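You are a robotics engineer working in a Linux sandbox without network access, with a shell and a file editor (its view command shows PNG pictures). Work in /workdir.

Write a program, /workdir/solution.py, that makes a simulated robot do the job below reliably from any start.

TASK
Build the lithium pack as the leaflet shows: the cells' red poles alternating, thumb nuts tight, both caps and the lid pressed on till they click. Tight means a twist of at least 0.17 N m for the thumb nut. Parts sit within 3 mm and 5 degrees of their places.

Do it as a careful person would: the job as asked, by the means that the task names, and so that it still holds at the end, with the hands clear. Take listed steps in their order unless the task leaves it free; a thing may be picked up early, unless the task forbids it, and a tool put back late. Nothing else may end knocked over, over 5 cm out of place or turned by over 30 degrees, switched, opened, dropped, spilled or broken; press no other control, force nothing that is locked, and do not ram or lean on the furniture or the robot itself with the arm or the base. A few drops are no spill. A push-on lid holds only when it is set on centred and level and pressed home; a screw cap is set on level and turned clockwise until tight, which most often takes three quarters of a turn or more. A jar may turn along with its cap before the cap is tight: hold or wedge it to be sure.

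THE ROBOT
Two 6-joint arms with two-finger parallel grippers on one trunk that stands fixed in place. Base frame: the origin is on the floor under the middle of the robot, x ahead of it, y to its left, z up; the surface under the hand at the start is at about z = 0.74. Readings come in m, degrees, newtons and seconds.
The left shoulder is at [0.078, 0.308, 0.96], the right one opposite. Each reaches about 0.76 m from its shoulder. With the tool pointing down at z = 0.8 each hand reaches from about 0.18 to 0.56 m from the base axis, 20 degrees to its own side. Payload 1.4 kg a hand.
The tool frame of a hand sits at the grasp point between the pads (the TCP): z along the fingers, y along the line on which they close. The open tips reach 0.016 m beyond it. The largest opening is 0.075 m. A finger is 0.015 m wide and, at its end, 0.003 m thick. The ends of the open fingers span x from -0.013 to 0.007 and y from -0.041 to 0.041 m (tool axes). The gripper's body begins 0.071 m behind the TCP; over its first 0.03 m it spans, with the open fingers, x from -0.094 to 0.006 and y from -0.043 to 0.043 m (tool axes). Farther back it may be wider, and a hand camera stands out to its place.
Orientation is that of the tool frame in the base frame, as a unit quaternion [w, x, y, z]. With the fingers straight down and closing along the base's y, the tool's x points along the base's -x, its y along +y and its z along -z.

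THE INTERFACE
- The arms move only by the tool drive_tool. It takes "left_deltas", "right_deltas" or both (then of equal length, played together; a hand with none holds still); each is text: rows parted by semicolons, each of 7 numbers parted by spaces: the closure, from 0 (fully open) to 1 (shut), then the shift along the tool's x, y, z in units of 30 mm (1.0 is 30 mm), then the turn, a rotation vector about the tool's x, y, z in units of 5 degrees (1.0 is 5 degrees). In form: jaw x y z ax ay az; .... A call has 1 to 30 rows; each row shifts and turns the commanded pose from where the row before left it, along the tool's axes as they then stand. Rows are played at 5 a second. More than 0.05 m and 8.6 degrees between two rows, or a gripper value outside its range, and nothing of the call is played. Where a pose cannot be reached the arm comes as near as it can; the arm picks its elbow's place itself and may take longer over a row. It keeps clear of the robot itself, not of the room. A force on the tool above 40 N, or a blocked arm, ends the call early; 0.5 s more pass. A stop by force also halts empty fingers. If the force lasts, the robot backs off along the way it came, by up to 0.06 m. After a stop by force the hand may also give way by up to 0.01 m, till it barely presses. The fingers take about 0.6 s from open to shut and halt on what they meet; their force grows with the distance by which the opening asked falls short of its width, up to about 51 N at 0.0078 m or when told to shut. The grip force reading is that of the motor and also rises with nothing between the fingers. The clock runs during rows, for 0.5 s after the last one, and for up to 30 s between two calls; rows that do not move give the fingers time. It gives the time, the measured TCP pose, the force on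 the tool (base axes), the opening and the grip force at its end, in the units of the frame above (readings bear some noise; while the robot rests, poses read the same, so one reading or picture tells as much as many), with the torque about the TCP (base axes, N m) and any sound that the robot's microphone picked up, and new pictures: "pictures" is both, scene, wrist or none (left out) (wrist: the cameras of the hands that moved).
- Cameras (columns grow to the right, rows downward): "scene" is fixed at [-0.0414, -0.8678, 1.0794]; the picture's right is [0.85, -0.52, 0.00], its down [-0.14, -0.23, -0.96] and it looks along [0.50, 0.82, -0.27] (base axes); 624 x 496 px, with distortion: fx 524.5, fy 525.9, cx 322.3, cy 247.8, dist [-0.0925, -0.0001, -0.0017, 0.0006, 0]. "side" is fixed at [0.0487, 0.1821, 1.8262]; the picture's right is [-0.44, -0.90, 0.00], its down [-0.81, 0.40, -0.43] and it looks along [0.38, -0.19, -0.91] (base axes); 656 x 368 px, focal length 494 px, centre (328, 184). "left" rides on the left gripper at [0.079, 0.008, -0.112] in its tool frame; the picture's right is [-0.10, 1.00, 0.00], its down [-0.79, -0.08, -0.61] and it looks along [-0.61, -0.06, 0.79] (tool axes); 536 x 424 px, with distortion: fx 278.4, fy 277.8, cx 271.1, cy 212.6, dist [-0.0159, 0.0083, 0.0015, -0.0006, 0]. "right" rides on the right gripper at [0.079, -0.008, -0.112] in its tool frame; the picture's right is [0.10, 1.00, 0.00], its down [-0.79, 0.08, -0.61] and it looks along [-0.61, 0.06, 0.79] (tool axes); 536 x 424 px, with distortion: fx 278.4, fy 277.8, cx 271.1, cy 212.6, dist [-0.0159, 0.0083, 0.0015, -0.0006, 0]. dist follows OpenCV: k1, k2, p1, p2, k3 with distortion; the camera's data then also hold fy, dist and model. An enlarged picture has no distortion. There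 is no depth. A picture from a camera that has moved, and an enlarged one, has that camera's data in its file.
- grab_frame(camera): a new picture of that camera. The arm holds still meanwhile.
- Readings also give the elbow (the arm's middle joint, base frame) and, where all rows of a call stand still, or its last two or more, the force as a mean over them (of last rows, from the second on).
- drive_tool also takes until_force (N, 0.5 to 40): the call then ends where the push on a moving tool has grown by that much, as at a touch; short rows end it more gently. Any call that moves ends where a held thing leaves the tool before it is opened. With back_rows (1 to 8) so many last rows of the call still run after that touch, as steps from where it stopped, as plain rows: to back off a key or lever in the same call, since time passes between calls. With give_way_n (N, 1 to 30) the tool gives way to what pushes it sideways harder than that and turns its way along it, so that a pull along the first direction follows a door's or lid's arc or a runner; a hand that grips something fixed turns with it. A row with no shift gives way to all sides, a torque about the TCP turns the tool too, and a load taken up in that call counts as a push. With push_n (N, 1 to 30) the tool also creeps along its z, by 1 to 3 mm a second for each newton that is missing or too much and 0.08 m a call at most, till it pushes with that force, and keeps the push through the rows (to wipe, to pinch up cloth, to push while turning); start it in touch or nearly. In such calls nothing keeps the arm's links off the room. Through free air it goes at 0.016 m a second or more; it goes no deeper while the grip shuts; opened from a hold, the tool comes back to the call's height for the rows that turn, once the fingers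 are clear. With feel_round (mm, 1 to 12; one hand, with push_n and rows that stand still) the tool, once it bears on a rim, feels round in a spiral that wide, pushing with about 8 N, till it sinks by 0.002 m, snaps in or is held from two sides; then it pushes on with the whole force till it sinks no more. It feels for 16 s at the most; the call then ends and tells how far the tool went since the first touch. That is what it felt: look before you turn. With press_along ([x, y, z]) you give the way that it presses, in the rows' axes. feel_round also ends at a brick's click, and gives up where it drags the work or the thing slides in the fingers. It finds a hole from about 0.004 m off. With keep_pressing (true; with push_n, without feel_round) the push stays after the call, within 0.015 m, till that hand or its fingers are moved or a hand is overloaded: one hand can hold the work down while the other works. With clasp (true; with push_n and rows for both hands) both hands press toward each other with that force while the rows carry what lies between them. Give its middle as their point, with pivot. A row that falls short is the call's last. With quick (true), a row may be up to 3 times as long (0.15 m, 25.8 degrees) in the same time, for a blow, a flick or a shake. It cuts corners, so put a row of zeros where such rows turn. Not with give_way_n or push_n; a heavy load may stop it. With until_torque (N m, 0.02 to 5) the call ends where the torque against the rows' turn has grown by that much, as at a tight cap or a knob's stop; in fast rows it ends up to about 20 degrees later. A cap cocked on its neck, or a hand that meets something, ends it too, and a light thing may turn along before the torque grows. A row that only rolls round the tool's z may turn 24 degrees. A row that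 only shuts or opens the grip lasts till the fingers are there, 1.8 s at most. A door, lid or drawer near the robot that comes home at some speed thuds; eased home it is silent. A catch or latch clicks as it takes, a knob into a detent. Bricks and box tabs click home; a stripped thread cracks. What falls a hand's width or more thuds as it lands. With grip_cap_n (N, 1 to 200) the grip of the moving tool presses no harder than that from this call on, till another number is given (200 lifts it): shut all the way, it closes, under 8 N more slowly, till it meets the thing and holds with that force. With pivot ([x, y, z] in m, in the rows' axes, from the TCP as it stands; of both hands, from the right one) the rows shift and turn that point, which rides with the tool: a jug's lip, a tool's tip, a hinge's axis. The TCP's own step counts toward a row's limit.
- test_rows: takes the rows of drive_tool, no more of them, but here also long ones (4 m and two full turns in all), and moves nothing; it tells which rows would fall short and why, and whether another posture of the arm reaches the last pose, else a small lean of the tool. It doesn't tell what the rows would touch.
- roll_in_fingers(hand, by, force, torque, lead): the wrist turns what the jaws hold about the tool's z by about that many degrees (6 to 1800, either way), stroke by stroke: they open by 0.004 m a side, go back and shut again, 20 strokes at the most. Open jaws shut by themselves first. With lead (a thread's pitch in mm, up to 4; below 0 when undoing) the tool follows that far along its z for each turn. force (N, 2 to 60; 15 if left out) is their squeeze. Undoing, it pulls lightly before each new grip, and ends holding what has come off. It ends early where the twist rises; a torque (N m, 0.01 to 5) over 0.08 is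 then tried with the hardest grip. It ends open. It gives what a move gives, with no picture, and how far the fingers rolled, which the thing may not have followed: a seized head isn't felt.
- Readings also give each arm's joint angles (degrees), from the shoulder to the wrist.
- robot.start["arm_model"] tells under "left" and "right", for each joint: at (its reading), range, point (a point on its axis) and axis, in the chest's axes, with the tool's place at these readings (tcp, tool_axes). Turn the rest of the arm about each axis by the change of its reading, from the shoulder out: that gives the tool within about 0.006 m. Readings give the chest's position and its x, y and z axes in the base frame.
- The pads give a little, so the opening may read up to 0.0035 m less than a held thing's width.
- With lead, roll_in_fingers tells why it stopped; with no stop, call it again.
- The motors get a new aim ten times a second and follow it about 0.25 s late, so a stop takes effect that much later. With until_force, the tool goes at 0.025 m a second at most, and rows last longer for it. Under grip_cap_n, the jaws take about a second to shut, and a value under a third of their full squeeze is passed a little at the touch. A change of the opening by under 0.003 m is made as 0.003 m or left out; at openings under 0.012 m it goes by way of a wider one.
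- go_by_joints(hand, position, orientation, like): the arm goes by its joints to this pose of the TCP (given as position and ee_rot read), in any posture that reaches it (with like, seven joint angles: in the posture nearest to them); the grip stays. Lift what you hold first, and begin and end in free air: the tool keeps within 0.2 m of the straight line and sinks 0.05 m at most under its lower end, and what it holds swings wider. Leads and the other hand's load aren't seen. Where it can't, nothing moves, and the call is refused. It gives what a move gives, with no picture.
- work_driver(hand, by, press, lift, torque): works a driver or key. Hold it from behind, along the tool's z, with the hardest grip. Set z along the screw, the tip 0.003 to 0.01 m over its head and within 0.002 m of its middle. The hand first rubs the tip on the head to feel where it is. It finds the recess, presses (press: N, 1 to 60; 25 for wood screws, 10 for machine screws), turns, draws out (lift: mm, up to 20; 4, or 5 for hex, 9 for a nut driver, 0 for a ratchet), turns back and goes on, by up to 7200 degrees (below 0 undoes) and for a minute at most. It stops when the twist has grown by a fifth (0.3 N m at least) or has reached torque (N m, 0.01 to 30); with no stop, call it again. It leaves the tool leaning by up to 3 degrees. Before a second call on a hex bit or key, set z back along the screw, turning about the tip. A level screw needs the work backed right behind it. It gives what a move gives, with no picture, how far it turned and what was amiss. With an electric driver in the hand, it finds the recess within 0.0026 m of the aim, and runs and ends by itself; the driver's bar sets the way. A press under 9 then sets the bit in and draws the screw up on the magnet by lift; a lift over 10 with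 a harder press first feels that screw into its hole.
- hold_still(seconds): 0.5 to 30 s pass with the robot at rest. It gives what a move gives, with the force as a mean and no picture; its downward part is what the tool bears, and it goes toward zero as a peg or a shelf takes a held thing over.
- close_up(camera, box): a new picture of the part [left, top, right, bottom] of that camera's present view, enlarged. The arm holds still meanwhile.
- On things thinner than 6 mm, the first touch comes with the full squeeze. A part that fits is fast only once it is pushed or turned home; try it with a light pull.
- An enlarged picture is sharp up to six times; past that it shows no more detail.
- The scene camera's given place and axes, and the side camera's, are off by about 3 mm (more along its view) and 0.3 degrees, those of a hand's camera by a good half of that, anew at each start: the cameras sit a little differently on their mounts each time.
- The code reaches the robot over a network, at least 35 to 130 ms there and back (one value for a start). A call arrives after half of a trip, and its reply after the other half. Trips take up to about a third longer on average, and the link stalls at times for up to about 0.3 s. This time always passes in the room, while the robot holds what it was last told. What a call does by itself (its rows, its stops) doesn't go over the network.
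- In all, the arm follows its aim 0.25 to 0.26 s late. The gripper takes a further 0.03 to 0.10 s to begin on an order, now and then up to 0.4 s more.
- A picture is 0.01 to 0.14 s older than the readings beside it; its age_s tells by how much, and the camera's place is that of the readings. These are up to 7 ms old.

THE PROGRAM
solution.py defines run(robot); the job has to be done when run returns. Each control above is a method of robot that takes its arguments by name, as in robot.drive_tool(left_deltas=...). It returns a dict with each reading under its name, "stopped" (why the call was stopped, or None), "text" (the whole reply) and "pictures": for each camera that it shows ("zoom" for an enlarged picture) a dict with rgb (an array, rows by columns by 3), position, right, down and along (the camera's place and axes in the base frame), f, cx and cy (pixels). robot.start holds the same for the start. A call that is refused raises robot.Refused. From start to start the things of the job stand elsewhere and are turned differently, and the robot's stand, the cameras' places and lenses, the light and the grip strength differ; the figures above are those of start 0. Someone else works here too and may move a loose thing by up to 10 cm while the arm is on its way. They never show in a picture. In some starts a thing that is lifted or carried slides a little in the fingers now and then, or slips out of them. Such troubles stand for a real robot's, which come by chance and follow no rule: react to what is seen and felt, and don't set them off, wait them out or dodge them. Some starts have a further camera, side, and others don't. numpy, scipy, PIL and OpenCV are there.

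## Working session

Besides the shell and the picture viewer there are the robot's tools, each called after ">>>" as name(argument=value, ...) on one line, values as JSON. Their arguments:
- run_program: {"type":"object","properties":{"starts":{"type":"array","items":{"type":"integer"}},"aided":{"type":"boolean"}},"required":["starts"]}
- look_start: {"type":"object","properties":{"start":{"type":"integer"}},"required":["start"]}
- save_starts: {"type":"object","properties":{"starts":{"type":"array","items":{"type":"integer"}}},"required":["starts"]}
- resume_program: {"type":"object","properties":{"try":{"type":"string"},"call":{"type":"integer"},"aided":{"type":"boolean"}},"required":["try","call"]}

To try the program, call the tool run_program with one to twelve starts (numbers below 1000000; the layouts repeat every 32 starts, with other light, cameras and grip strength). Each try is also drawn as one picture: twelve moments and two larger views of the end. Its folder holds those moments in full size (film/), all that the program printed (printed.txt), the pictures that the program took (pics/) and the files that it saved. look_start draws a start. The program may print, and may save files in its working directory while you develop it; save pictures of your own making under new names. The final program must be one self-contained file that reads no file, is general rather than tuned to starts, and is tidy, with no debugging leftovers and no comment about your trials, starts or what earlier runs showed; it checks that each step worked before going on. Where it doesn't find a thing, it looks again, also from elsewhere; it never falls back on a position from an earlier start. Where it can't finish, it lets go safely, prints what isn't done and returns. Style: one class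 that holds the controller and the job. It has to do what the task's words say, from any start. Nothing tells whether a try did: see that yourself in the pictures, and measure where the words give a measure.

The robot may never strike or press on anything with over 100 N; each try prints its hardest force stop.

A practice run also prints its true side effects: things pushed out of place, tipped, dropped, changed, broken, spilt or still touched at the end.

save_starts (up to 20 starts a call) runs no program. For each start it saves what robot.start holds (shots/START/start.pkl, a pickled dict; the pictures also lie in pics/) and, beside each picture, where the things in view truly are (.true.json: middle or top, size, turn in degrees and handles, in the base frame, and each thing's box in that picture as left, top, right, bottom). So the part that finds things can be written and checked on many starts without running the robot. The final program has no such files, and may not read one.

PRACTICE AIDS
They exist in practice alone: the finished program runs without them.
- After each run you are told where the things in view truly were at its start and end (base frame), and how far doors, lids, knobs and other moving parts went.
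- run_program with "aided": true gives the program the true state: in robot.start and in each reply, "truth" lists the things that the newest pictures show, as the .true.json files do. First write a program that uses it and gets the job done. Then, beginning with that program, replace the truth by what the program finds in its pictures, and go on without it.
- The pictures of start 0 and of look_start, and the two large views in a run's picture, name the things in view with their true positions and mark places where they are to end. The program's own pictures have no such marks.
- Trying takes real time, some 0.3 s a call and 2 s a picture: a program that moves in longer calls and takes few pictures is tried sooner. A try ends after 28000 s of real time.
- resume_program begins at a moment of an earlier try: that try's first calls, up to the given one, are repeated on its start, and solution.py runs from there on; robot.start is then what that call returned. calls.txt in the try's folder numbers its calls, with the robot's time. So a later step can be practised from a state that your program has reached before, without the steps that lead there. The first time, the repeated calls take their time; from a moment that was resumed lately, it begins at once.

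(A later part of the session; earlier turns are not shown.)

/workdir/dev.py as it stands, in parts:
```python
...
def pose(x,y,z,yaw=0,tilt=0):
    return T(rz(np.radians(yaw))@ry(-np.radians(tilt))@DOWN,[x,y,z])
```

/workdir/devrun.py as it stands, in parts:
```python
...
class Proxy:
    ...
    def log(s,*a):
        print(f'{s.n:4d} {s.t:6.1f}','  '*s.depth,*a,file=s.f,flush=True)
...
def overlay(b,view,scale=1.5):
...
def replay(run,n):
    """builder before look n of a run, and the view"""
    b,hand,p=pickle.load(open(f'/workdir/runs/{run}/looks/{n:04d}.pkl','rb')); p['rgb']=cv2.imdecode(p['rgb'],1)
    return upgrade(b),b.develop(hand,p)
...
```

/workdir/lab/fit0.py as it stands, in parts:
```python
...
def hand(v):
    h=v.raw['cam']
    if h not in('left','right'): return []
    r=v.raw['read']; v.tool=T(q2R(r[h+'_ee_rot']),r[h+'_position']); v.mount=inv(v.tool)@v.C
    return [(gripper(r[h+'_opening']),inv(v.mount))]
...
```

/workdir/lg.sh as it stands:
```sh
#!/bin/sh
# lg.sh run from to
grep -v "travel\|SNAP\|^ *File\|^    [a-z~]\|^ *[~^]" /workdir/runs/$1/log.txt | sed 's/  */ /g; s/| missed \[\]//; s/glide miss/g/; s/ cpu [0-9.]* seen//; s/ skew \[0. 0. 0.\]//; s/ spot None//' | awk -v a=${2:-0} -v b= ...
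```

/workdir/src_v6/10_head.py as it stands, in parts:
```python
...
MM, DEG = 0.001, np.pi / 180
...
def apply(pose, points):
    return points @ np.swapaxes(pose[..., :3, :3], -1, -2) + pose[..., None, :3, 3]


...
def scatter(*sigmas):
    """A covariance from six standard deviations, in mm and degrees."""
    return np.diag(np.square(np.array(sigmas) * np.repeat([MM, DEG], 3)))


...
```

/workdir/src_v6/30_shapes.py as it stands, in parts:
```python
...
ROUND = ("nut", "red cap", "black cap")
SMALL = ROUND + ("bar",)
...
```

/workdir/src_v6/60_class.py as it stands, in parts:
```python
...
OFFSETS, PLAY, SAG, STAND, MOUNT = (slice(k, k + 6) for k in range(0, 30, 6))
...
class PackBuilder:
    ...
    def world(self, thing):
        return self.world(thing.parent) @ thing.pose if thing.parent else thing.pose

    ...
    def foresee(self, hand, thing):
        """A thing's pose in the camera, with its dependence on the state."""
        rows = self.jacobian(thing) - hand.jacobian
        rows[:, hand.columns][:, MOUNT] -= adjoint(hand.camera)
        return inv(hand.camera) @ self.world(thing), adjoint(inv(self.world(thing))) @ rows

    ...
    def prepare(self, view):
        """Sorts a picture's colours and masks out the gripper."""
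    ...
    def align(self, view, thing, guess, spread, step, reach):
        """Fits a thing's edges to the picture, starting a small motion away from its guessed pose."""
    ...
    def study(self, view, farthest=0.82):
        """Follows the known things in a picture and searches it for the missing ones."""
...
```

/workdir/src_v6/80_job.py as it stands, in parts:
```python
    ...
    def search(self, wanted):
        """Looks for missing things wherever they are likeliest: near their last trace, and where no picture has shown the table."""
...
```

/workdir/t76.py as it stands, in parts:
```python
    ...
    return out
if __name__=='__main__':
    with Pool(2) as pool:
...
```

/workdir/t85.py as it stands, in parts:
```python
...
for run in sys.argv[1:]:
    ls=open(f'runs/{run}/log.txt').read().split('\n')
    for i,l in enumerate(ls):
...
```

View /workdir/tmp/a.png

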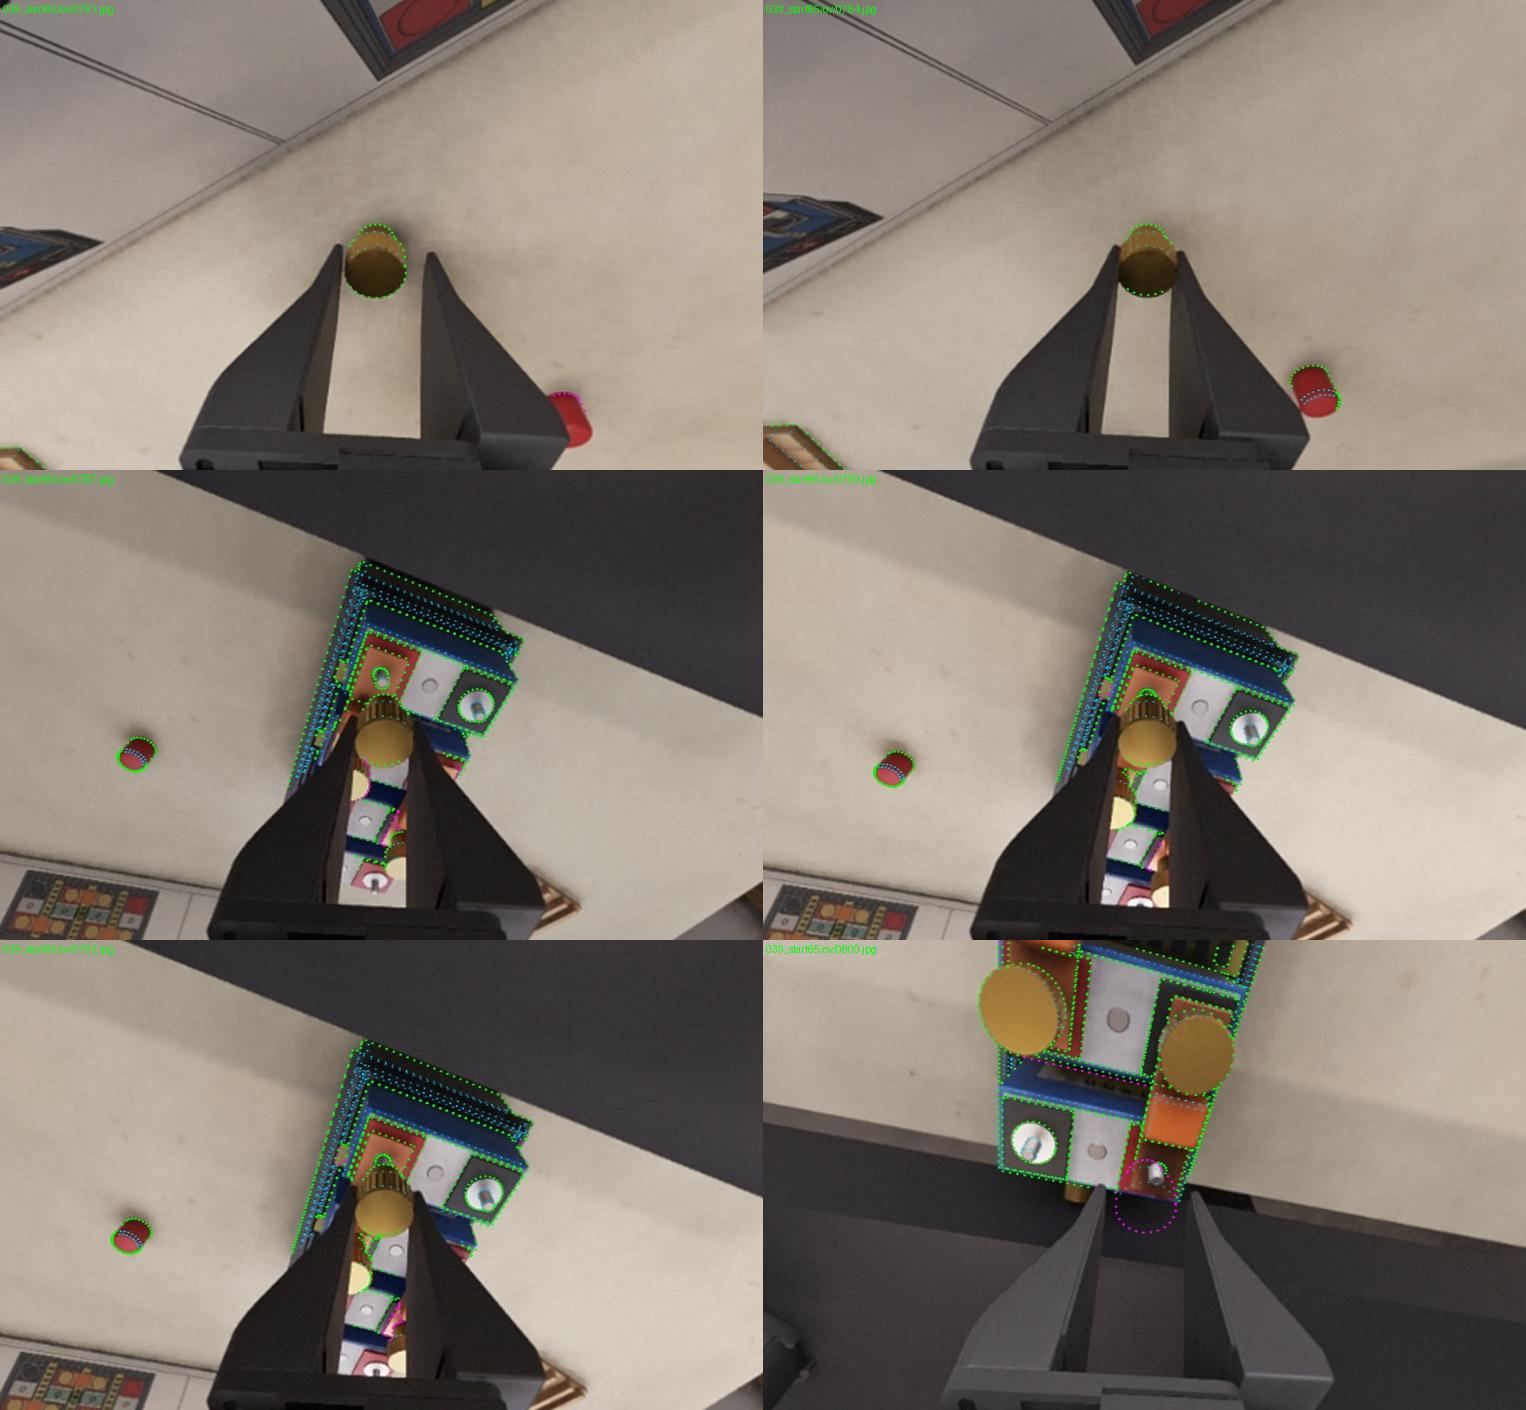

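```bash
cd /workdir; cat > t94.py <<'E'
import glob,re,numpy as np
rows=[]
for f in sorted(glob.glob('runs/03[5-9]_start*/log.txt')):
    L=open(f).read().split('\n')
    for i,l in enumerate(L):
        if 'LANDED nut' in l and l.endswith(' in'):
            land=np.array(l.split('[')[1].split(']')[0].split(),float)
            F=np.array(L[i-1].split('F [')[1].split(']')[0].split(),float)
            sw=[m for m in L[i:i+40] if ' swing ' in m][:2]
            seat=[m for m in L[i:i+6] if 'fasten' in m]
            if not seat or len(sw)<2: continue
            s=np.array(re.search(r'\((-?\d+), (-?\d+)\)',seat[0]).groups(),float)
            n=np.array(sw[0].split('nut [')[1].split(']')[0].split(),float)
            rows.append((np.hypot(*(n[:2]-s)),f[5:16],l.split()[0],land,sw[0].split()[3],n-np.r_[s,112],F))
rows.sort(key=lambda r:-r[0])
np.set_printoptions(precision=1,suppress=True)
for r in rows[:22]: print('%.1f'%r[0],*r[1:])
z=np.array([r[3][2] for r in rows]); print(len(rows),np.percentile(z,[0,5,25,50,75,95,100]))
print(np.percentile([r[0] for r in rows],[25,50,75,95]))
E
python3 t94.py; cat > t95.py <<'E'
from off import *
from devrun import *
ims=[]
for n in (781,784,787,790,792):
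    b,v=replay('039_start65',n); b.study(v); im=overlay(b,v,6)[135*6:215*6,215*6:295*6]
    raw=cv2.resize(v.raw,None,fx=6,fy=6,interpolation=cv2.INTER_CUBIC)[135*6:215*6,215*6:295*6]
    ims.append(np.vstack([im,raw]))
cv2.imwrite('tmp/a.png',np.hstack(ims)[:,:,::-1])
E
python3 t95.py
```

```text
Traceback (most recent call last):
  File "/workdir/t94.py", line 12, in <module>
    s=np.array(re.search(r'\((-?\d+), (-?\d+)\)',seat[0]).groups(),float)
               ^^^^^^^^^^^^^^^^^^^^^^^^^^^^^^^^^^^^^^^^^^^^^^^^^
AttributeError: 'NoneType' object has no attribute 'groups'
```

View /workdir/tmp/a.png

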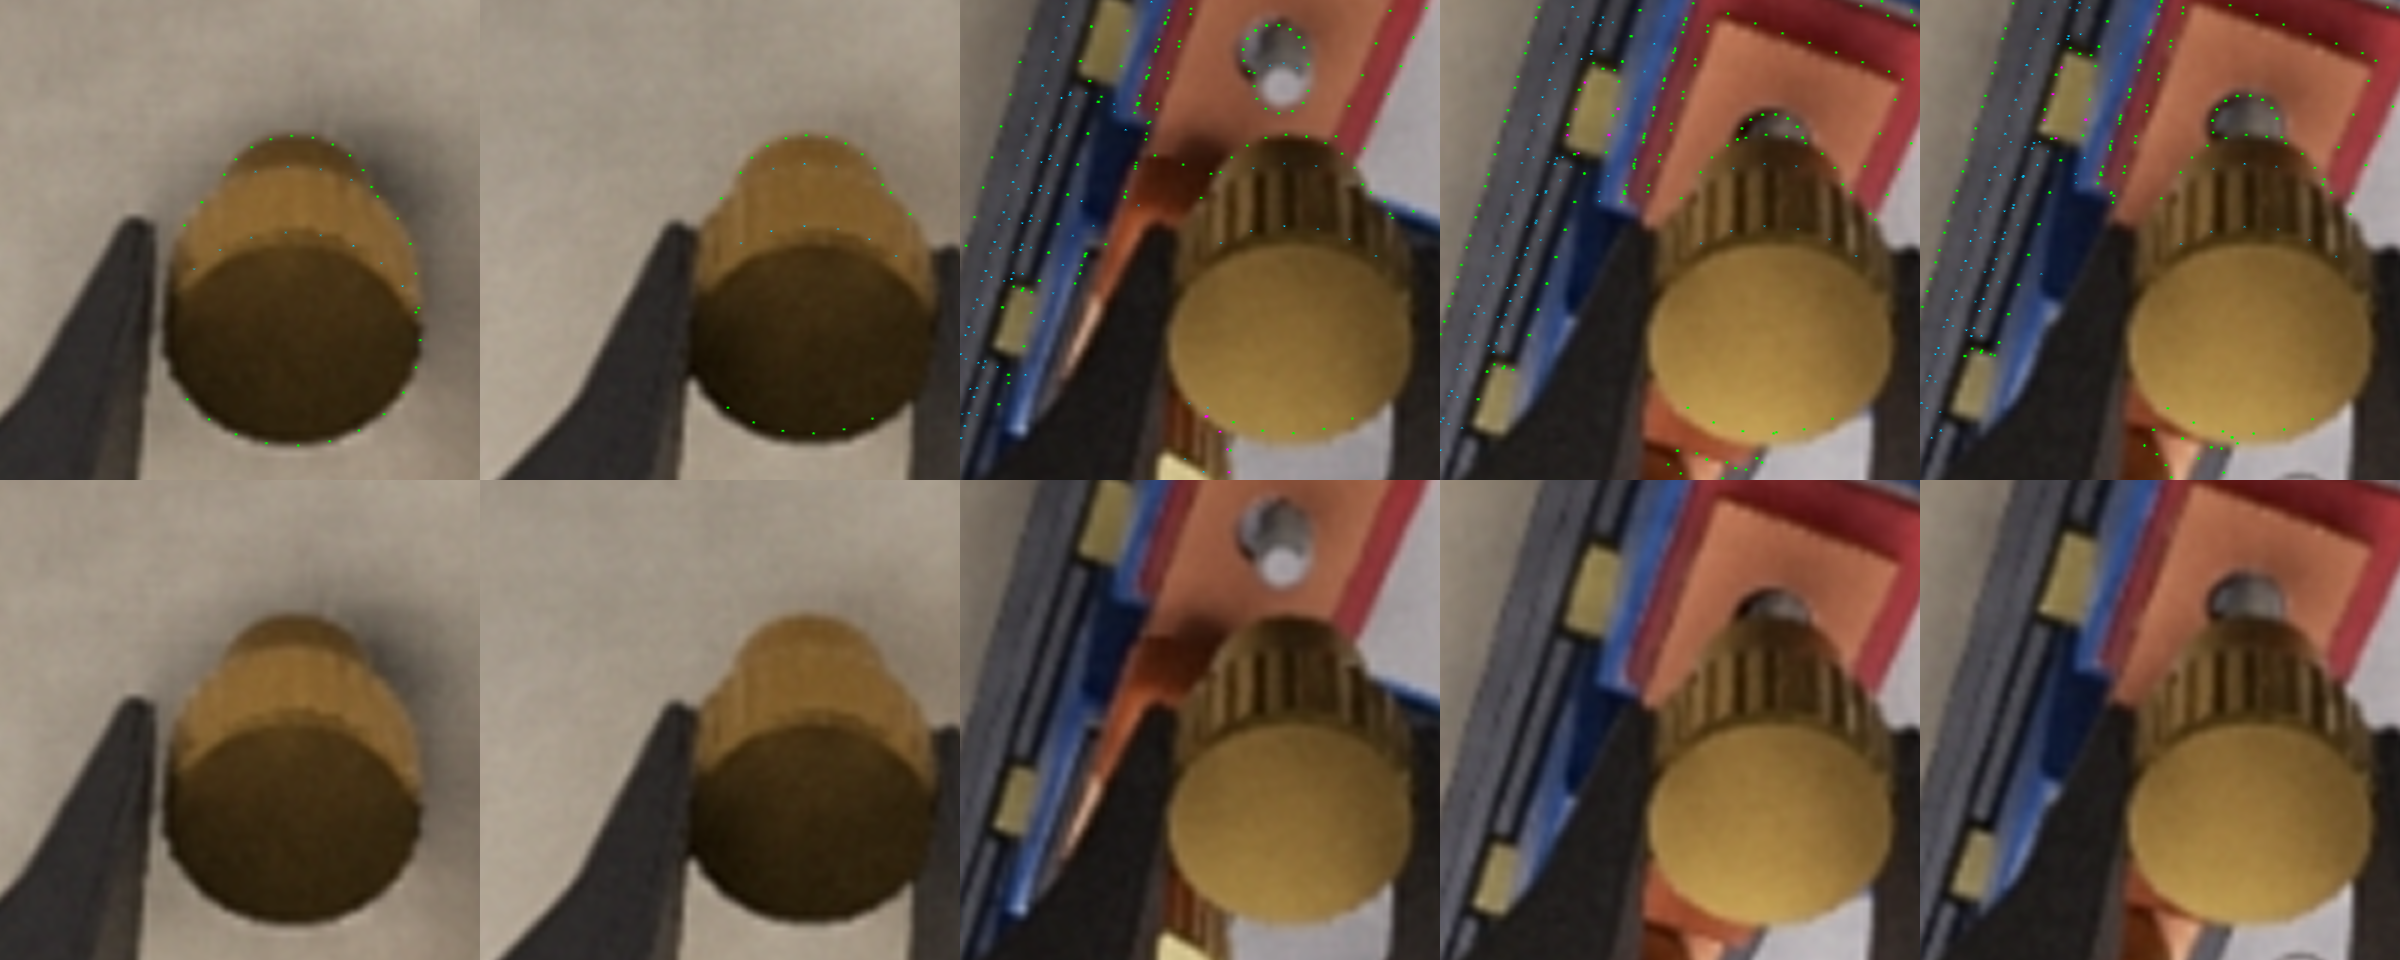

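```bash
cd /workdir; sed -i "s/if 'fasten' in m\]/if 'fasten' in m and '(' in m]/" t94.py; python3 t94.py; ./lg.sh 039_start65 755 784 200; cat > t96.py <<'E'
from off import *
from devrun import *
run=sys.argv[1]; k=int(sys.argv[2])
for n in map(int,sys.argv[3:]):
    b,v=replay(run,n); h=v.hand; t=b.things[k]
    def show(tag):
        rel=inv(h.pose)@b.world(t); g,rows=b.foresee(h,t); S=rows@b.covariance@rows.T
        print(n,tag,'in tool',rel[:3,3]/MM,'tilt',rel[:2,2]/DEG,'in cam',g[:3,3]/MM,'dist %.1f'%(norm(g[:3,3])/MM),'sd',np.sqrt(np.diag(S))/U,'world',b.world(t)[:3,3]/MM,'mount',h.errors[MOUNT]/U)
    b.prepare(v); show('prior')
    g,rows=b.foresee(h,t); f=b.align(v,t,g,scatter(4,4,6,1,1,0),np.zeros(6),6)
    if f: print('    free fit in cam',f.pose[:3,3]/MM,'dist %.1f'%(norm(f.pose[:3,3])/MM),'q %.2f'%f.quality,f.count)
    b.study(v); show('post ')
E
python3 t96.py 039_start65 16 $(ls runs/039_start65/looks | awk -F. '$1>755 && $1<793{print $1+0}')
```

```text
4.3 039_start65 793 [-0.3 -0.5  3.3] -59 [ 1.1 -4.2  3.3] [3.9 8.9 3.5]
3.7 036_start24 800 [-0.6 -2.1  4.3] -55 [ 0.5 -3.7  4.4] [ 5.5 -7.4  5.2]
3.4 036_start31 618 [-0.4 -0.1  2.7] -55 [ 2.3 -2.5  2.2] [ 6.2 -6.6  3.1]
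3.1 036_start31 1003 [ 0.9 -0.6  2. ] -47 [ 1.9 -2.4  2.3] [ 1.7 -1.6  2.8]
3.0 036_start27 922 [ 0.6 -0.7  2.4] -52 [ 2.8 -1.2  2.9] [1.7 1.1 6. ]
3.0 036_start28 804 [-1.2 -0.9  2.6] -63 [ 1.7 -2.5  2.3] [3.1 3.8 2.9]
3.0 036_start25 543 [ 0.4 -0.7  2.7] -162 [2.9 0.8 2.6] [-3.  -3.   1.1]
2.9 039_start82 582 [-1.2 -0.7  2.9] -62 [-2.3  1.7  3.3] [ 2.1 -1.1  5.5]
2.7 036_start31 429 [ 0.6 -1.   3.5] -161 [2.7 0.3 3.7] [5.5 5.8 4.5]
2.6 036_start27 442 [ 0.1 -0.3  2.5] -51 [ 1.8 -1.9  2.1] [5.2 3.2 4.4]
2.6 036_start25 846 [ 1.  -2.4  2.8] -171 [2.4 0.9 2.2] [0.7 0.4 3.3]
2.5 036_start28 877 [-1.3 -1.   2.7] -52 [ 1.1 -2.3  2.3] [2.2 3.  4.3]
2.5 036_start25 467 [ 0.2 -0.8  2.1] -171 [2.4 0.8 2. ] [1.5 0.4 2.6]
2.5 039_start93 1061 [0.2 0.6 2. ] -171 [-2.5  0.2  1.8] [-4.7 -1.   3.1]
2.5 039_start73 856 [-0.5  0.9  2.3] -141 [-1.9 -1.6  2.2] [3.2 1.7 3.6]
2.4 036_start31 510 [-0.4  0.1  2.7] -58 [ 1.2 -2.1  2.7] [ 3.2 -2.4  4. ]
2.4 035_start21 861 [-0.2 -0.2  2.6] -151 [-2.1 -1.2  2.5] [4.4 2.3 5.1]
2.4 039_start93 884 [0.3 0.9 3. ] -163 [-2.4 -0.2  2.2] [3.5 1.3 4.2]
2.4 039_start65 440 [-1.2  0.1  3. ] -135 [-2.3 -0.6  2.4] [1.5 0.4 4.8]
2.4 039_start82 370 [-1.  -0.5  2.8] -52 [-1.9  1.4  3.3] [ 0.5 -0.3  3.4]
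2.3 036_start25 947 [ 1.  -1.6  2.4] -164 [2.2 0.8 1.8] [2.7 2.6 3. ]
2.2 039_start76 664 [ 0.7 -0.   3.3] -62 [ 0.8 -2.1  3.1] [ 6.  -5.8  4.4]
156 [0.6 1.8 2.3 2.5 2.9 3.6 4.3]
[1.  1.4 1.9 2.8]
 755 1314.8 look right redcap19 nut16 rack1  
 755 1314.8 line_up right nut 16 0.0015
 756 1316.1 g [2.2 1.2 1.9] [-0. -0.2 -0. ] F [3.6 4. 0. ] z 47.9
 757 1317.0 g [-0.2 -0.8 -4.6] [-0.3 -0.3 -0. ] F [8.4 6.2 0. ] z 41.4
 758 1317.8 g [-0.1 -0.7 -1.5] [-0. -0.2 -0. ] F [ 3.2 2.3 -0.2] z 44.5
 759 1317.8 look right redcap19 nut16 rack1  
 760 1319.0 g [2.8 0.2 2.9] [0.6 0.3 0.1] F [-1.9 -1. 0. ] z 48.9
 761 1319.8 g [ 2.2 -0.3 2.5] [0.3 0.2 0.1] F [1.3 0. 1.7] z 48.4
 762 1320.9 g [ 1.4 -0.1 1.5] [0.1 0.2 0.1] F [-10.2 -9. 0.7] z 47.5
 763 1320.9 look right redcap19 nut16 rack1  
 764 1322.3 g [ 0.5 0.8 -1.9] [ 0. 0.1 -0.2] F [-6.9 -5.7 0.3] z 29.1
 764 1322.3 line_up right nut 16 0.0012
 765 1322.3 look right nut16 rack1  
 766 1323.5 g [ 0.3 1.5 -0.8] [ 0. 0.1 -0.3] F [-3.3 -2.4 -0.4] z 30.2
 767 1324.5 g [ 0.5 1.4 -0.9] [0. 0.1 0.2] F [11.4 9.3 -2.4] z 30.1
 768 1325.3 g [-1.4 -0.1 -2.4] [-0.4 -0.1 0.2] F [ 7.9 6.7 -1.7] z 28.6
 769 1326.2 g [-1.5 -0.1 -2.4] [-0.4 -0.1 -0. ] F [-2. -1. -3.1] z 28.6
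 770 1327.1 g [0.1 1.1 0.3] [ 0.2 0. -0.1] F [ 3.3 3.1 -1.1] z 31.3
 771 1327.1 look right nut16 rack1  
 772 1328.2 g [3.8 3.8 7.1] [ 1.1 0.4 -0.1] F [-3.6 -2.7 -0.3] z 38.1
 773 1329.1 g [-0.9 -1.6 -3.1] [-0.5 -0.2 0. ] F [-1.7 -0.6 -0.4] z 27.9
 774 1330.0 g [ 1. -0. 0.1] [ 0.1 -0. -0. ] F [ 3.2 2.7 -0.7] z 31.0
 775 1330.0 look right nut16 rack1  
 776 1331.1 g [4.2 3.2 4.4] [ 0.7 0.1 -0.1] F [-8.5 -6.7 1. ] z 35.3
 777 1332.0 g [-1.8 -1.8 -5.8] [-0.5 -0.4 -0. ] F [10.3 8.3 -2.9] z 25.1
 778 1332.8 g [ 0.9 -1. 0.8] [-0.1 0.2 0.1] F [ 4. 2.9 -0.7] z 31.7
 779 1333.7 g [ 0.8 -1.1 0.6] [-0.1 0.2 0.1] F [ 2.4 2.5 -0.1] z 31.5
 780 1334.7 g [-0.7 -1.2 -1.1] [-0. 0. 0.] F [10.7 7.9 -1.3] z 29.9
 781 1334.7 look right nut16 rack1  
 782 1336.0 jaws 0.0 -> 20.5 49.7
 782 1336.0 lift right 0.021
 783 1337.3 g [-3.1 -2. -5.4] [-0.6 -0.3 0.1] F [-1. 0.3 -1.7] z 12.8
 784 1337.3 look right redcap19 nut16 rack1  in hand [-0.1 -0. 2.3 0. -0.3 0. ]
 784 1337.3 insert [right nut 16 tilt 0 g1 cost 3.6] nut at (75, 25)
759 prior in tool [ 0.4 -2.1 44.2] tilt [-0.1 -0. ] in cam [ -2.7 -33.5 171.6] dist 174.9 sd [0.6 0.6 0.8 0.1 0.1 0.2] world [525.5  -5.8 740. ] mount [ 0.7  0.2  0.5 -0.2 -0.1  0.3]
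    free fit in cam [ -5.5 -34.5 171. ] dist 174.6 q 0.97 31
759 post  in tool [ 1.1 -4.7 44.1] tilt [-0.3  0.4] in cam [ -5.2 -34.2 170.8] dist 174.3 sd [0.2 0.2 0.3 0.1 0.1 0.2] world [525.6  -5.7 740. ] mount [ 0.7  0.2  0.6 -0.2 -0.   0.3]
763 prior in tool [-0.2  0.8 48.2] tilt [ 0.3 -0.4] in cam [  0.1 -35.3 175.1] dist 178.7 sd [0.6 0.6 0.8 0.1 0.1 0.2] world [525.6  -5.7 740. ] mount [ 0.7  0.2  0.6 -0.2 -0.   0.3]
    free fit in cam [ -2.7 -36.  175.9] dist 179.6 q 0.94 33
763 post  in tool [-0.1 -1.7 48.3] tilt [ 0.1 -0. ] in cam [ -2.4 -35.6 175. ] dist 178.6 sd [0.2 0.2 0.3 0.1 0.1 0.2] world [525.7  -5.7 740. ] mount [ 0.6  0.2  0.6 -0.2 -0.   0.3]
765 prior in tool [ 0.6  0.4 29.3] tilt [ 0.2 -0.2] in cam [ -0.1 -24.3 159.7] dist 161.6 sd [0.5 0.5 0.8 0.1 0.1 0.2] world [525.7  -5.7 740. ] mount [ 0.6  0.2  0.6 -0.2 -0.   0.3]
    free fit in cam [ -2.  -25.4 159.7] dist 161.7 q 1.00 29
765 post  in tool [ 1.4 -1.2 29.5] tilt [0.  0.1] in cam [ -1.7 -25.1 159.2] dist 161.2 sd [0.2 0.2 0.3 0.1 0.1 0.2] world [525.7  -5.6 740. ] mount [ 0.6  0.1  0.7 -0.2  0.   0.2]
771 prior in tool [ 0.9 -0.2 30.9] tilt [ 0.1 -0.3] in cam [ -0.7 -25.5 160.7] dist 162.7 sd [0.6 0.6 0.8 0.1 0.1 0.2] world [525.7  -5.6 740. ] mount [ 0.6  0.1  0.7 -0.2  0.   0.2]
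    free fit in cam [ -2.4 -26.5 160.4] dist 162.5 q 1.00 28
771 post  in tool [ 1.7 -1.7 30.7] tilt [-0. -0.] in cam [ -2.2 -26.1 159.9] dist 162.0 sd [0.2 0.2 0.4 0.1 0.1 0.2] world [525.8  -5.6 739.9] mount [ 0.6  0.1  0.7 -0.2  0.   0.2]
775 prior in tool [-0.3 -0.8 30.6] tilt [-0.  -0.2] in cam [ -1.4 -24.5 161.1] dist 163.0 sd [0.6 0.6 0.8 0.1 0.1 0.2] world [525.8  -5.6 739.9] mount [ 0.6  0.1  0.7 -0.2  0.   0.2]
    free fit in cam [ -2.9 -25.7 160.7] dist 162.7 q 0.96 28
775 post  in tool [ 0.7 -2.1 30.7] tilt [-0.2  0.1] in cam [ -2.7 -25.4 160.4] dist 162.5 sd [0.2 0.2 0.4 0.1 0.1 0.2] world [525.8  -5.6 739.9] mount [ 0.6  0.1  0.8 -0.2  0.1  0.2]
781 prior in tool [ 1.  -3.  29.1] tilt [0.  0.1] in cam [ -3.5 -24.7 158.9] dist 160.9 sd [0.6 0.6 0.8 0.1 0.1 0.2] world [525.8  -5.6 739.9] mount [ 0.6  0.1  0.8 -0.2  0.1  0.2]
    free fit in cam [ -3.8 -25.  158.2] dist 160.2 q 0.97 29
781 post  in tool [ 1.8 -3.4 28.5] tilt [-0.1  0.2] in cam [ -3.9 -24.9 157.9] dist 159.9 sd [0.2 0.2 0.4 0.1 0.1 0.2] world [525.9  -5.6 739.9] mount [ 0.5  0.1  0.8 -0.2  0.1  0.2]
784 prior in tool [ 0.  -0.  33.6] tilt [0.1 0. ] in cam [ -0.7 -26.5 163.2] dist 165.4 sd [0.5 0.4 0.8 0.3 0.4 0.2] world [521.1  -8.3 752.6] mount [ 0.5  0.1  0.8 -0.2  0.1  0.2]
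    free fit in cam [ -0.7 -25.1 158.4] dist 160.4 q 1.00 20
784 post  in tool [-0.3 -0.  33.3] tilt [0.3 0. ] in cam [ -0.7 -26.  163.2] dist 165.3 sd [0.4 0.2 0.7 0.2 0.4 0.2] world [520.1  -8.9 752.8] mount [ 0.5  0.1  0.8 -0.2  0.1  0.2]
787 prior in tool [-0.3 -0.  33.3] tilt [0.3 0. ] in cam [ -0.7 -26.  163.2] dist 165.3 sd [0.4 0.2 0.7 0.2 0.4 0.2] world [207.5 102.8 881.9] mount [ 0.5  0.1  0.8 -0.2  0.1  0.2]
    free fit in cam [ -0.7 -25.2 159.1] dist 161.1 q 0.94 18
787 post  in tool [-0.3 -0.  33.2] tilt [0.2 0. ] in cam [ -0.7 -26.1 163.1] dist 165.2 sd [0.4 0.2 0.7 0.2 0.4 0.2] world [207.2 102.4 881.5] mount [ 0.5  0.1  0.8 -0.2  0.1  0.2]
790 prior in tool [-0.3 -0.  33.2] tilt [0.2 0. ] in cam [ -0.7 -26.1 163.1] dist 165.2 sd [0.4 0.2 0.7 0.2 0.4 0.2] world [205.7 100.5 864.5] mount [ 0.5  0.1  0.8 -0.2  0.1  0.2]
    free fit in cam [ -0.7 -25.1 158.8] dist 160.8 q 0.85 20
790 post  in tool [-0.2 -0.  33.2] tilt [0.2 0. ] in cam [ -0.7 -26.  163.1] dist 165.1 sd [0.4 0.2 0.7 0.2 0.4 0.2] world [205.8 100.1 864.2] mount [ 0.5  0.1  0.8 -0.2  0.1  0.2]
792 prior in tool [-0.2 -0.  33.2] tilt [0.2 0. ] in cam [ -0.7 -26.  163.1] dist 165.1 sd [0.4 0.2 0.7 0.2 0.4 0.2] world [206.2 101.1 867.3] mount [ 0.5  0.1  0.8 -0.2  0.1  0.2]
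    free fit in cam [ -0.7 -25.2 159.8] dist 161.8 q 0.80 20
792 post  in tool [-0.2 -0.  33.1] tilt [0.2 0. ] in cam [ -0.7 -26.  163. ] dist 165.1 sd [0.3 0.2 0.7 0.2 0.4 0.2] world [206.2 100.8 867.2] mount [ 0.5  0.1  0.8 -0.2  0.1  0.2]
```

```bash
cd /workdir; cat > t97.py <<'E'
"""hand motion while closing: does the part ride along?"""
from off import *
from devrun import *
import glob
from multiprocessing import Pool
def one(run):
    L=[l for l in open(f'runs/{run}/log.txt') if len(l.split())>2]; out=[]
    for i,l in enumerate(L):
        if l.split()[2]=='lift' and 'jaws 0.0' in L[i-1] and L[i-2].split()[2]=='look':
            nxt=[m for m in L[i:i+4] if m.split()[2]=='look']
            if not nxt or 'in hand' not in nxt[0]: continue
            n0,n1=int(L[i-2].split()[0]),int(nxt[0].split()[0])
            try: b1,v1=replay(run,n1); b0,v0=replay(run,n0)
            except FileNotFoundError: continue
            t1=v1.hand.held; t0=[t for t in b0.things if t.name==t1.name][0]
            b0.study(v0); b1.prepare(v1)
            at=np.array([[0,0,0.012]]) if t1.kind in SMALL else apply(inv(t1.pose),np.zeros((1,3)))
            pre=apply(inv(v0.hand.pose)@b0.world(t0),at)[0]; prior=apply(t1.pose,at)[0]
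            g,rows=b1.foresee(v1.hand,t1)
            sp=scatter(4,4,6,0.5,0.5,0.5*(t1.kind not in ROUND))
            f=b1.align(v1,t1,g,sp,np.zeros(6),6)
            g0,_=b0.foresee(v0.hand,t0); f0=b0.align(v0,t0,g0,sp,np.zeros(6),4)
            if not f or not f0: continue
            fit=apply(inv(v1.hand.pose)@v1.hand.camera@f.pose,at)[0]; fit0=apply(inv(v0.hand.pose)@v0.hand.camera@f0.pose,at)[0]
            out.append((run,n1,t1.kind,(prior-pre)/MM,(fit-pre)/MM,(fit-fit0)/MM,f.quality))
    return out
if __name__=='__main__':
    with Pool(2) as pool: R=sum(pool.map(one,[r[5:] for r in sorted(glob.glob('runs/03[69]_start*'))]),[])
    pickle.dump(R,open('tmp/close.pkl','wb'))
    R.sort(key=lambda r:-norm(r[3][[0,2]]))
    for r in R[:40]: print(r[0],r[1],r[2],'moved',r[3],'fit-pre',r[4],'fit-fit0',r[5],'%.2f'%r[6])
    print(len(R),np.percentile([norm(r[3][[0,2]]) for r in R],[25,50,75,90,95]))
E
time python3 t97.py
```

```text
039_start65 784 nut moved [-1.7  3.4  5.1] fit-pre [0.1 3.2 0.5] fit-fit0 [0.2 3.2 0.3] 1.00
036_start27 370 bar moved [3.5 0.4 1. ] fit-pre [0.7 0.5 4. ] fit-fit0 [1.6 0.9 2.2] 0.41
039_start86 546 nut moved [ 0.3  0.5 -3.1] fit-pre [-1.2  0.4 -0.8] fit-fit0 [-0.3  0.3 -2.5] 1.00
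039_start68 632 nut moved [ 0.9 -0.3 -2.9] fit-pre [ 1.4 -0.2 -3.8] fit-fit0 [ 1.2 -0.2 -3.5] 0.95
039_start93 167 spacer moved [-2.4 -0.6 -1.7] fit-pre [-2.8 -0.1  0.6] fit-fit0 [-1.6  0.  -1.1] 0.84
036_start28 198 spacer moved [-1.4 -0.3 -2.5] fit-pre [-1.3 -0.1 -1.7] fit-fit0 [-1.  -0.2 -2.6] 1.00
039_start93 537 bar moved [-1.  -0.5 -2.5] fit-pre [-1.5 -0.8 -1.2] fit-fit0 [-1.  -0.7 -2. ] 0.91
039_start80 103 spacer moved [-0.5 -0.9 -2.4] fit-pre [ 0.6 -0.4 -6.9] fit-fit0 [ 0.8 -0.4 -7.3] 0.85
039_start80 274 cell moved [-1.8 -0.  -1.5] fit-pre [-0.8  0.1 -1.3] fit-fit0 [-1.   0.2 -1. ] 0.88
036_start25 331 cell moved [-1.6 -0.7 -1.7] fit-pre [-6.3 -0.8 -0.5] fit-fit0 [-6.4 -0.7 -0.6] 0.61
036_start28 231 spacer moved [-1.2 -0.4 -2. ] fit-pre [-1.4 -0.3 -1.8] fit-fit0 [-1.2 -0.4 -2.4] 0.90
039_start73 649 nut moved [-1.1 -0.4 -2. ] fit-pre [-1.8 -0.5 -1.6] fit-fit0 [-1.6 -0.6 -2. ] 1.00
036_start26 862 nut moved [-0.4  1.4 -2.2] fit-pre [-0.5  1.1 -1. ] fit-fit0 [-0.1  1.  -1.7] 1.00
036_start29 208 spacer moved [-1.2 -0.4 -1.7] fit-pre [-2.3 -0.4  0.4] fit-fit0 [-2.6 -0.1  0.6] 0.94
036_start25 925 nut moved [-0.2  0.1 -2. ] fit-pre [-0.2 -0.  -1.6] fit-fit0 [-0.1 -0.  -1.7] 1.00
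039_start70 62 spacer moved [-1.  -0.4 -1.8] fit-pre [-1.6 -0.1 -1.6] fit-fit0 [-1.2  0.1 -2.4] 0.96
039_start70 323 bar moved [-1.8  0.4  0.8] fit-pre [-0.9  0.9  0.5] fit-fit0 [-1.1  1.1  1.1] 0.77
036_start27 142 spacer moved [-0.5  0.1 -1.8] fit-pre [-1.   0.8 -1.4] fit-fit0 [-1.   0.8 -1.6] 0.75
039_start70 943 lid moved [-1.1  0.2 -1.4] fit-pre [-1.   0.  -2.3] fit-fit0 [-0.9 -0.  -2.6] 1.00
039_start75 45 spacer moved [-1.8 -0.1  0.3] fit-pre [-1.8 -0.6  0.6] fit-fit0 [-1.5 -0.7  0.4] 0.77
036_start30 720 nut moved [ 0.1 -0.1 -1.8] fit-pre [-0.1 -0.1 -0.3] fit-fit0 [ 0.5 -0.2 -1.3] 1.00
036_start27 112 spacer moved [-0.4  0.1 -1.8] fit-pre [-0.4  0.3 -1.4] fit-fit0 [-0.2  0.3 -2. ] 0.88
036_start25 167 spacer moved [-0.2  0.9 -1.8] fit-pre [-0.4  0.7 -1.3] fit-fit0 [-0.1  0.4 -1.7] 0.88
039_start67 727 nut moved [-0.4 -0.1 -1.7] fit-pre [-0.3  0.1 -1.6] fit-fit0 [-0.4  0.1 -1.5] 1.00
039_start65 525 nut moved [-0.4 -0.3 -1.7] fit-pre [-1.2 -0.2 -0.5] fit-fit0 [-0.8 -0.2 -1.1] 1.00
036_start25 828 nut moved [-1.1  2.1  1.4] fit-pre [-0.7  1.7  1.8] fit-fit0 [-0.2  1.6  1.1] 1.00
039_start93 1186 lid moved [-1.3 -2.8 -1.2] fit-pre [ 1.1 -3.  -2. ] fit-fit0 [ 0.6 -3.  -1.1] 1.00
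039_start82 546 nut moved [ 0.4  0.8 -1.7] fit-pre [-0.5  0.6 -0.4] fit-fit0 [ 0.   0.6 -1.2] 1.00
039_start86 915 red cap moved [-0.4 -0.4  1.6] fit-pre [ 0.2 -0.3  1.1] fit-fit0 [-0.5 -0.5  1.7] 1.00
039_start80 836 nut moved [-0.7  0.2 -1.5] fit-pre [ 0.1  0.4 -1.6] fit-fit0 [-0.2  0.5 -1.3] 1.00
036_start31 954 nut moved [ 0.3  1.2 -1.6] fit-pre [-0.2  0.9 -1.1] fit-fit0 [ 0.2  0.9 -1.8] 1.00
039_start65 39 spacer moved [-0.6 -0.1 -1.6] fit-pre [-0.6 -0.  -0.9] fit-fit0 [-0.5  0.1 -1.5] 1.00
039_start68 106 spacer moved [-1.  -0.1 -1.3] fit-pre [-1.1 -0.2 -1.4] fit-fit0 [-1.  -0.2 -1.5] 0.99
036_start26 140 spacer moved [-0.1 -0.6 -1.7] fit-pre [-0.2 -0.5 -1.4] fit-fit0 [ 0.  -0.5 -1.8] 0.82
039_start76 128 spacer moved [0.1 0.7 1.6] fit-pre [-0.6  0.6  2.5] fit-fit0 [-0.2  0.8  1.7] 0.88
039_start80 440 nut moved [ 0.2 -0.3 -1.6] fit-pre [-0.7 -0.3 -1.1] fit-fit0 [-0.7 -0.4 -1.2] 1.00
039_start82 755 nut moved [ 0.2  1.  -1.6] fit-pre [-0.4  1.  -1.1] fit-fit0 [ 0.1  1.  -1.8] 0.75
036_start30 101 spacer moved [ 0.2  0.3 -1.6] fit-pre [-0.   0.5 -1.3] fit-fit0 [ 0.1  0.4 -1.4] 0.85
039_start65 82 spacer moved [ 0.5 -0.2 -1.5] fit-pre [ 0.3 -0.2 -1.1] fit-fit0 [ 0.4 -0.2 -1.4] 0.97
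036_start30 792 nut moved [ 0.7 -0.5 -1.4] fit-pre [ 2.4 -1.  -3.9] fit-fit0 [ 1.4 -0.9 -2.4] 0.93
474 [0.4 0.6 1.  1.5 1.8]
real	0m34.739s
user	1m3.485s
sys	0m1.014s
```

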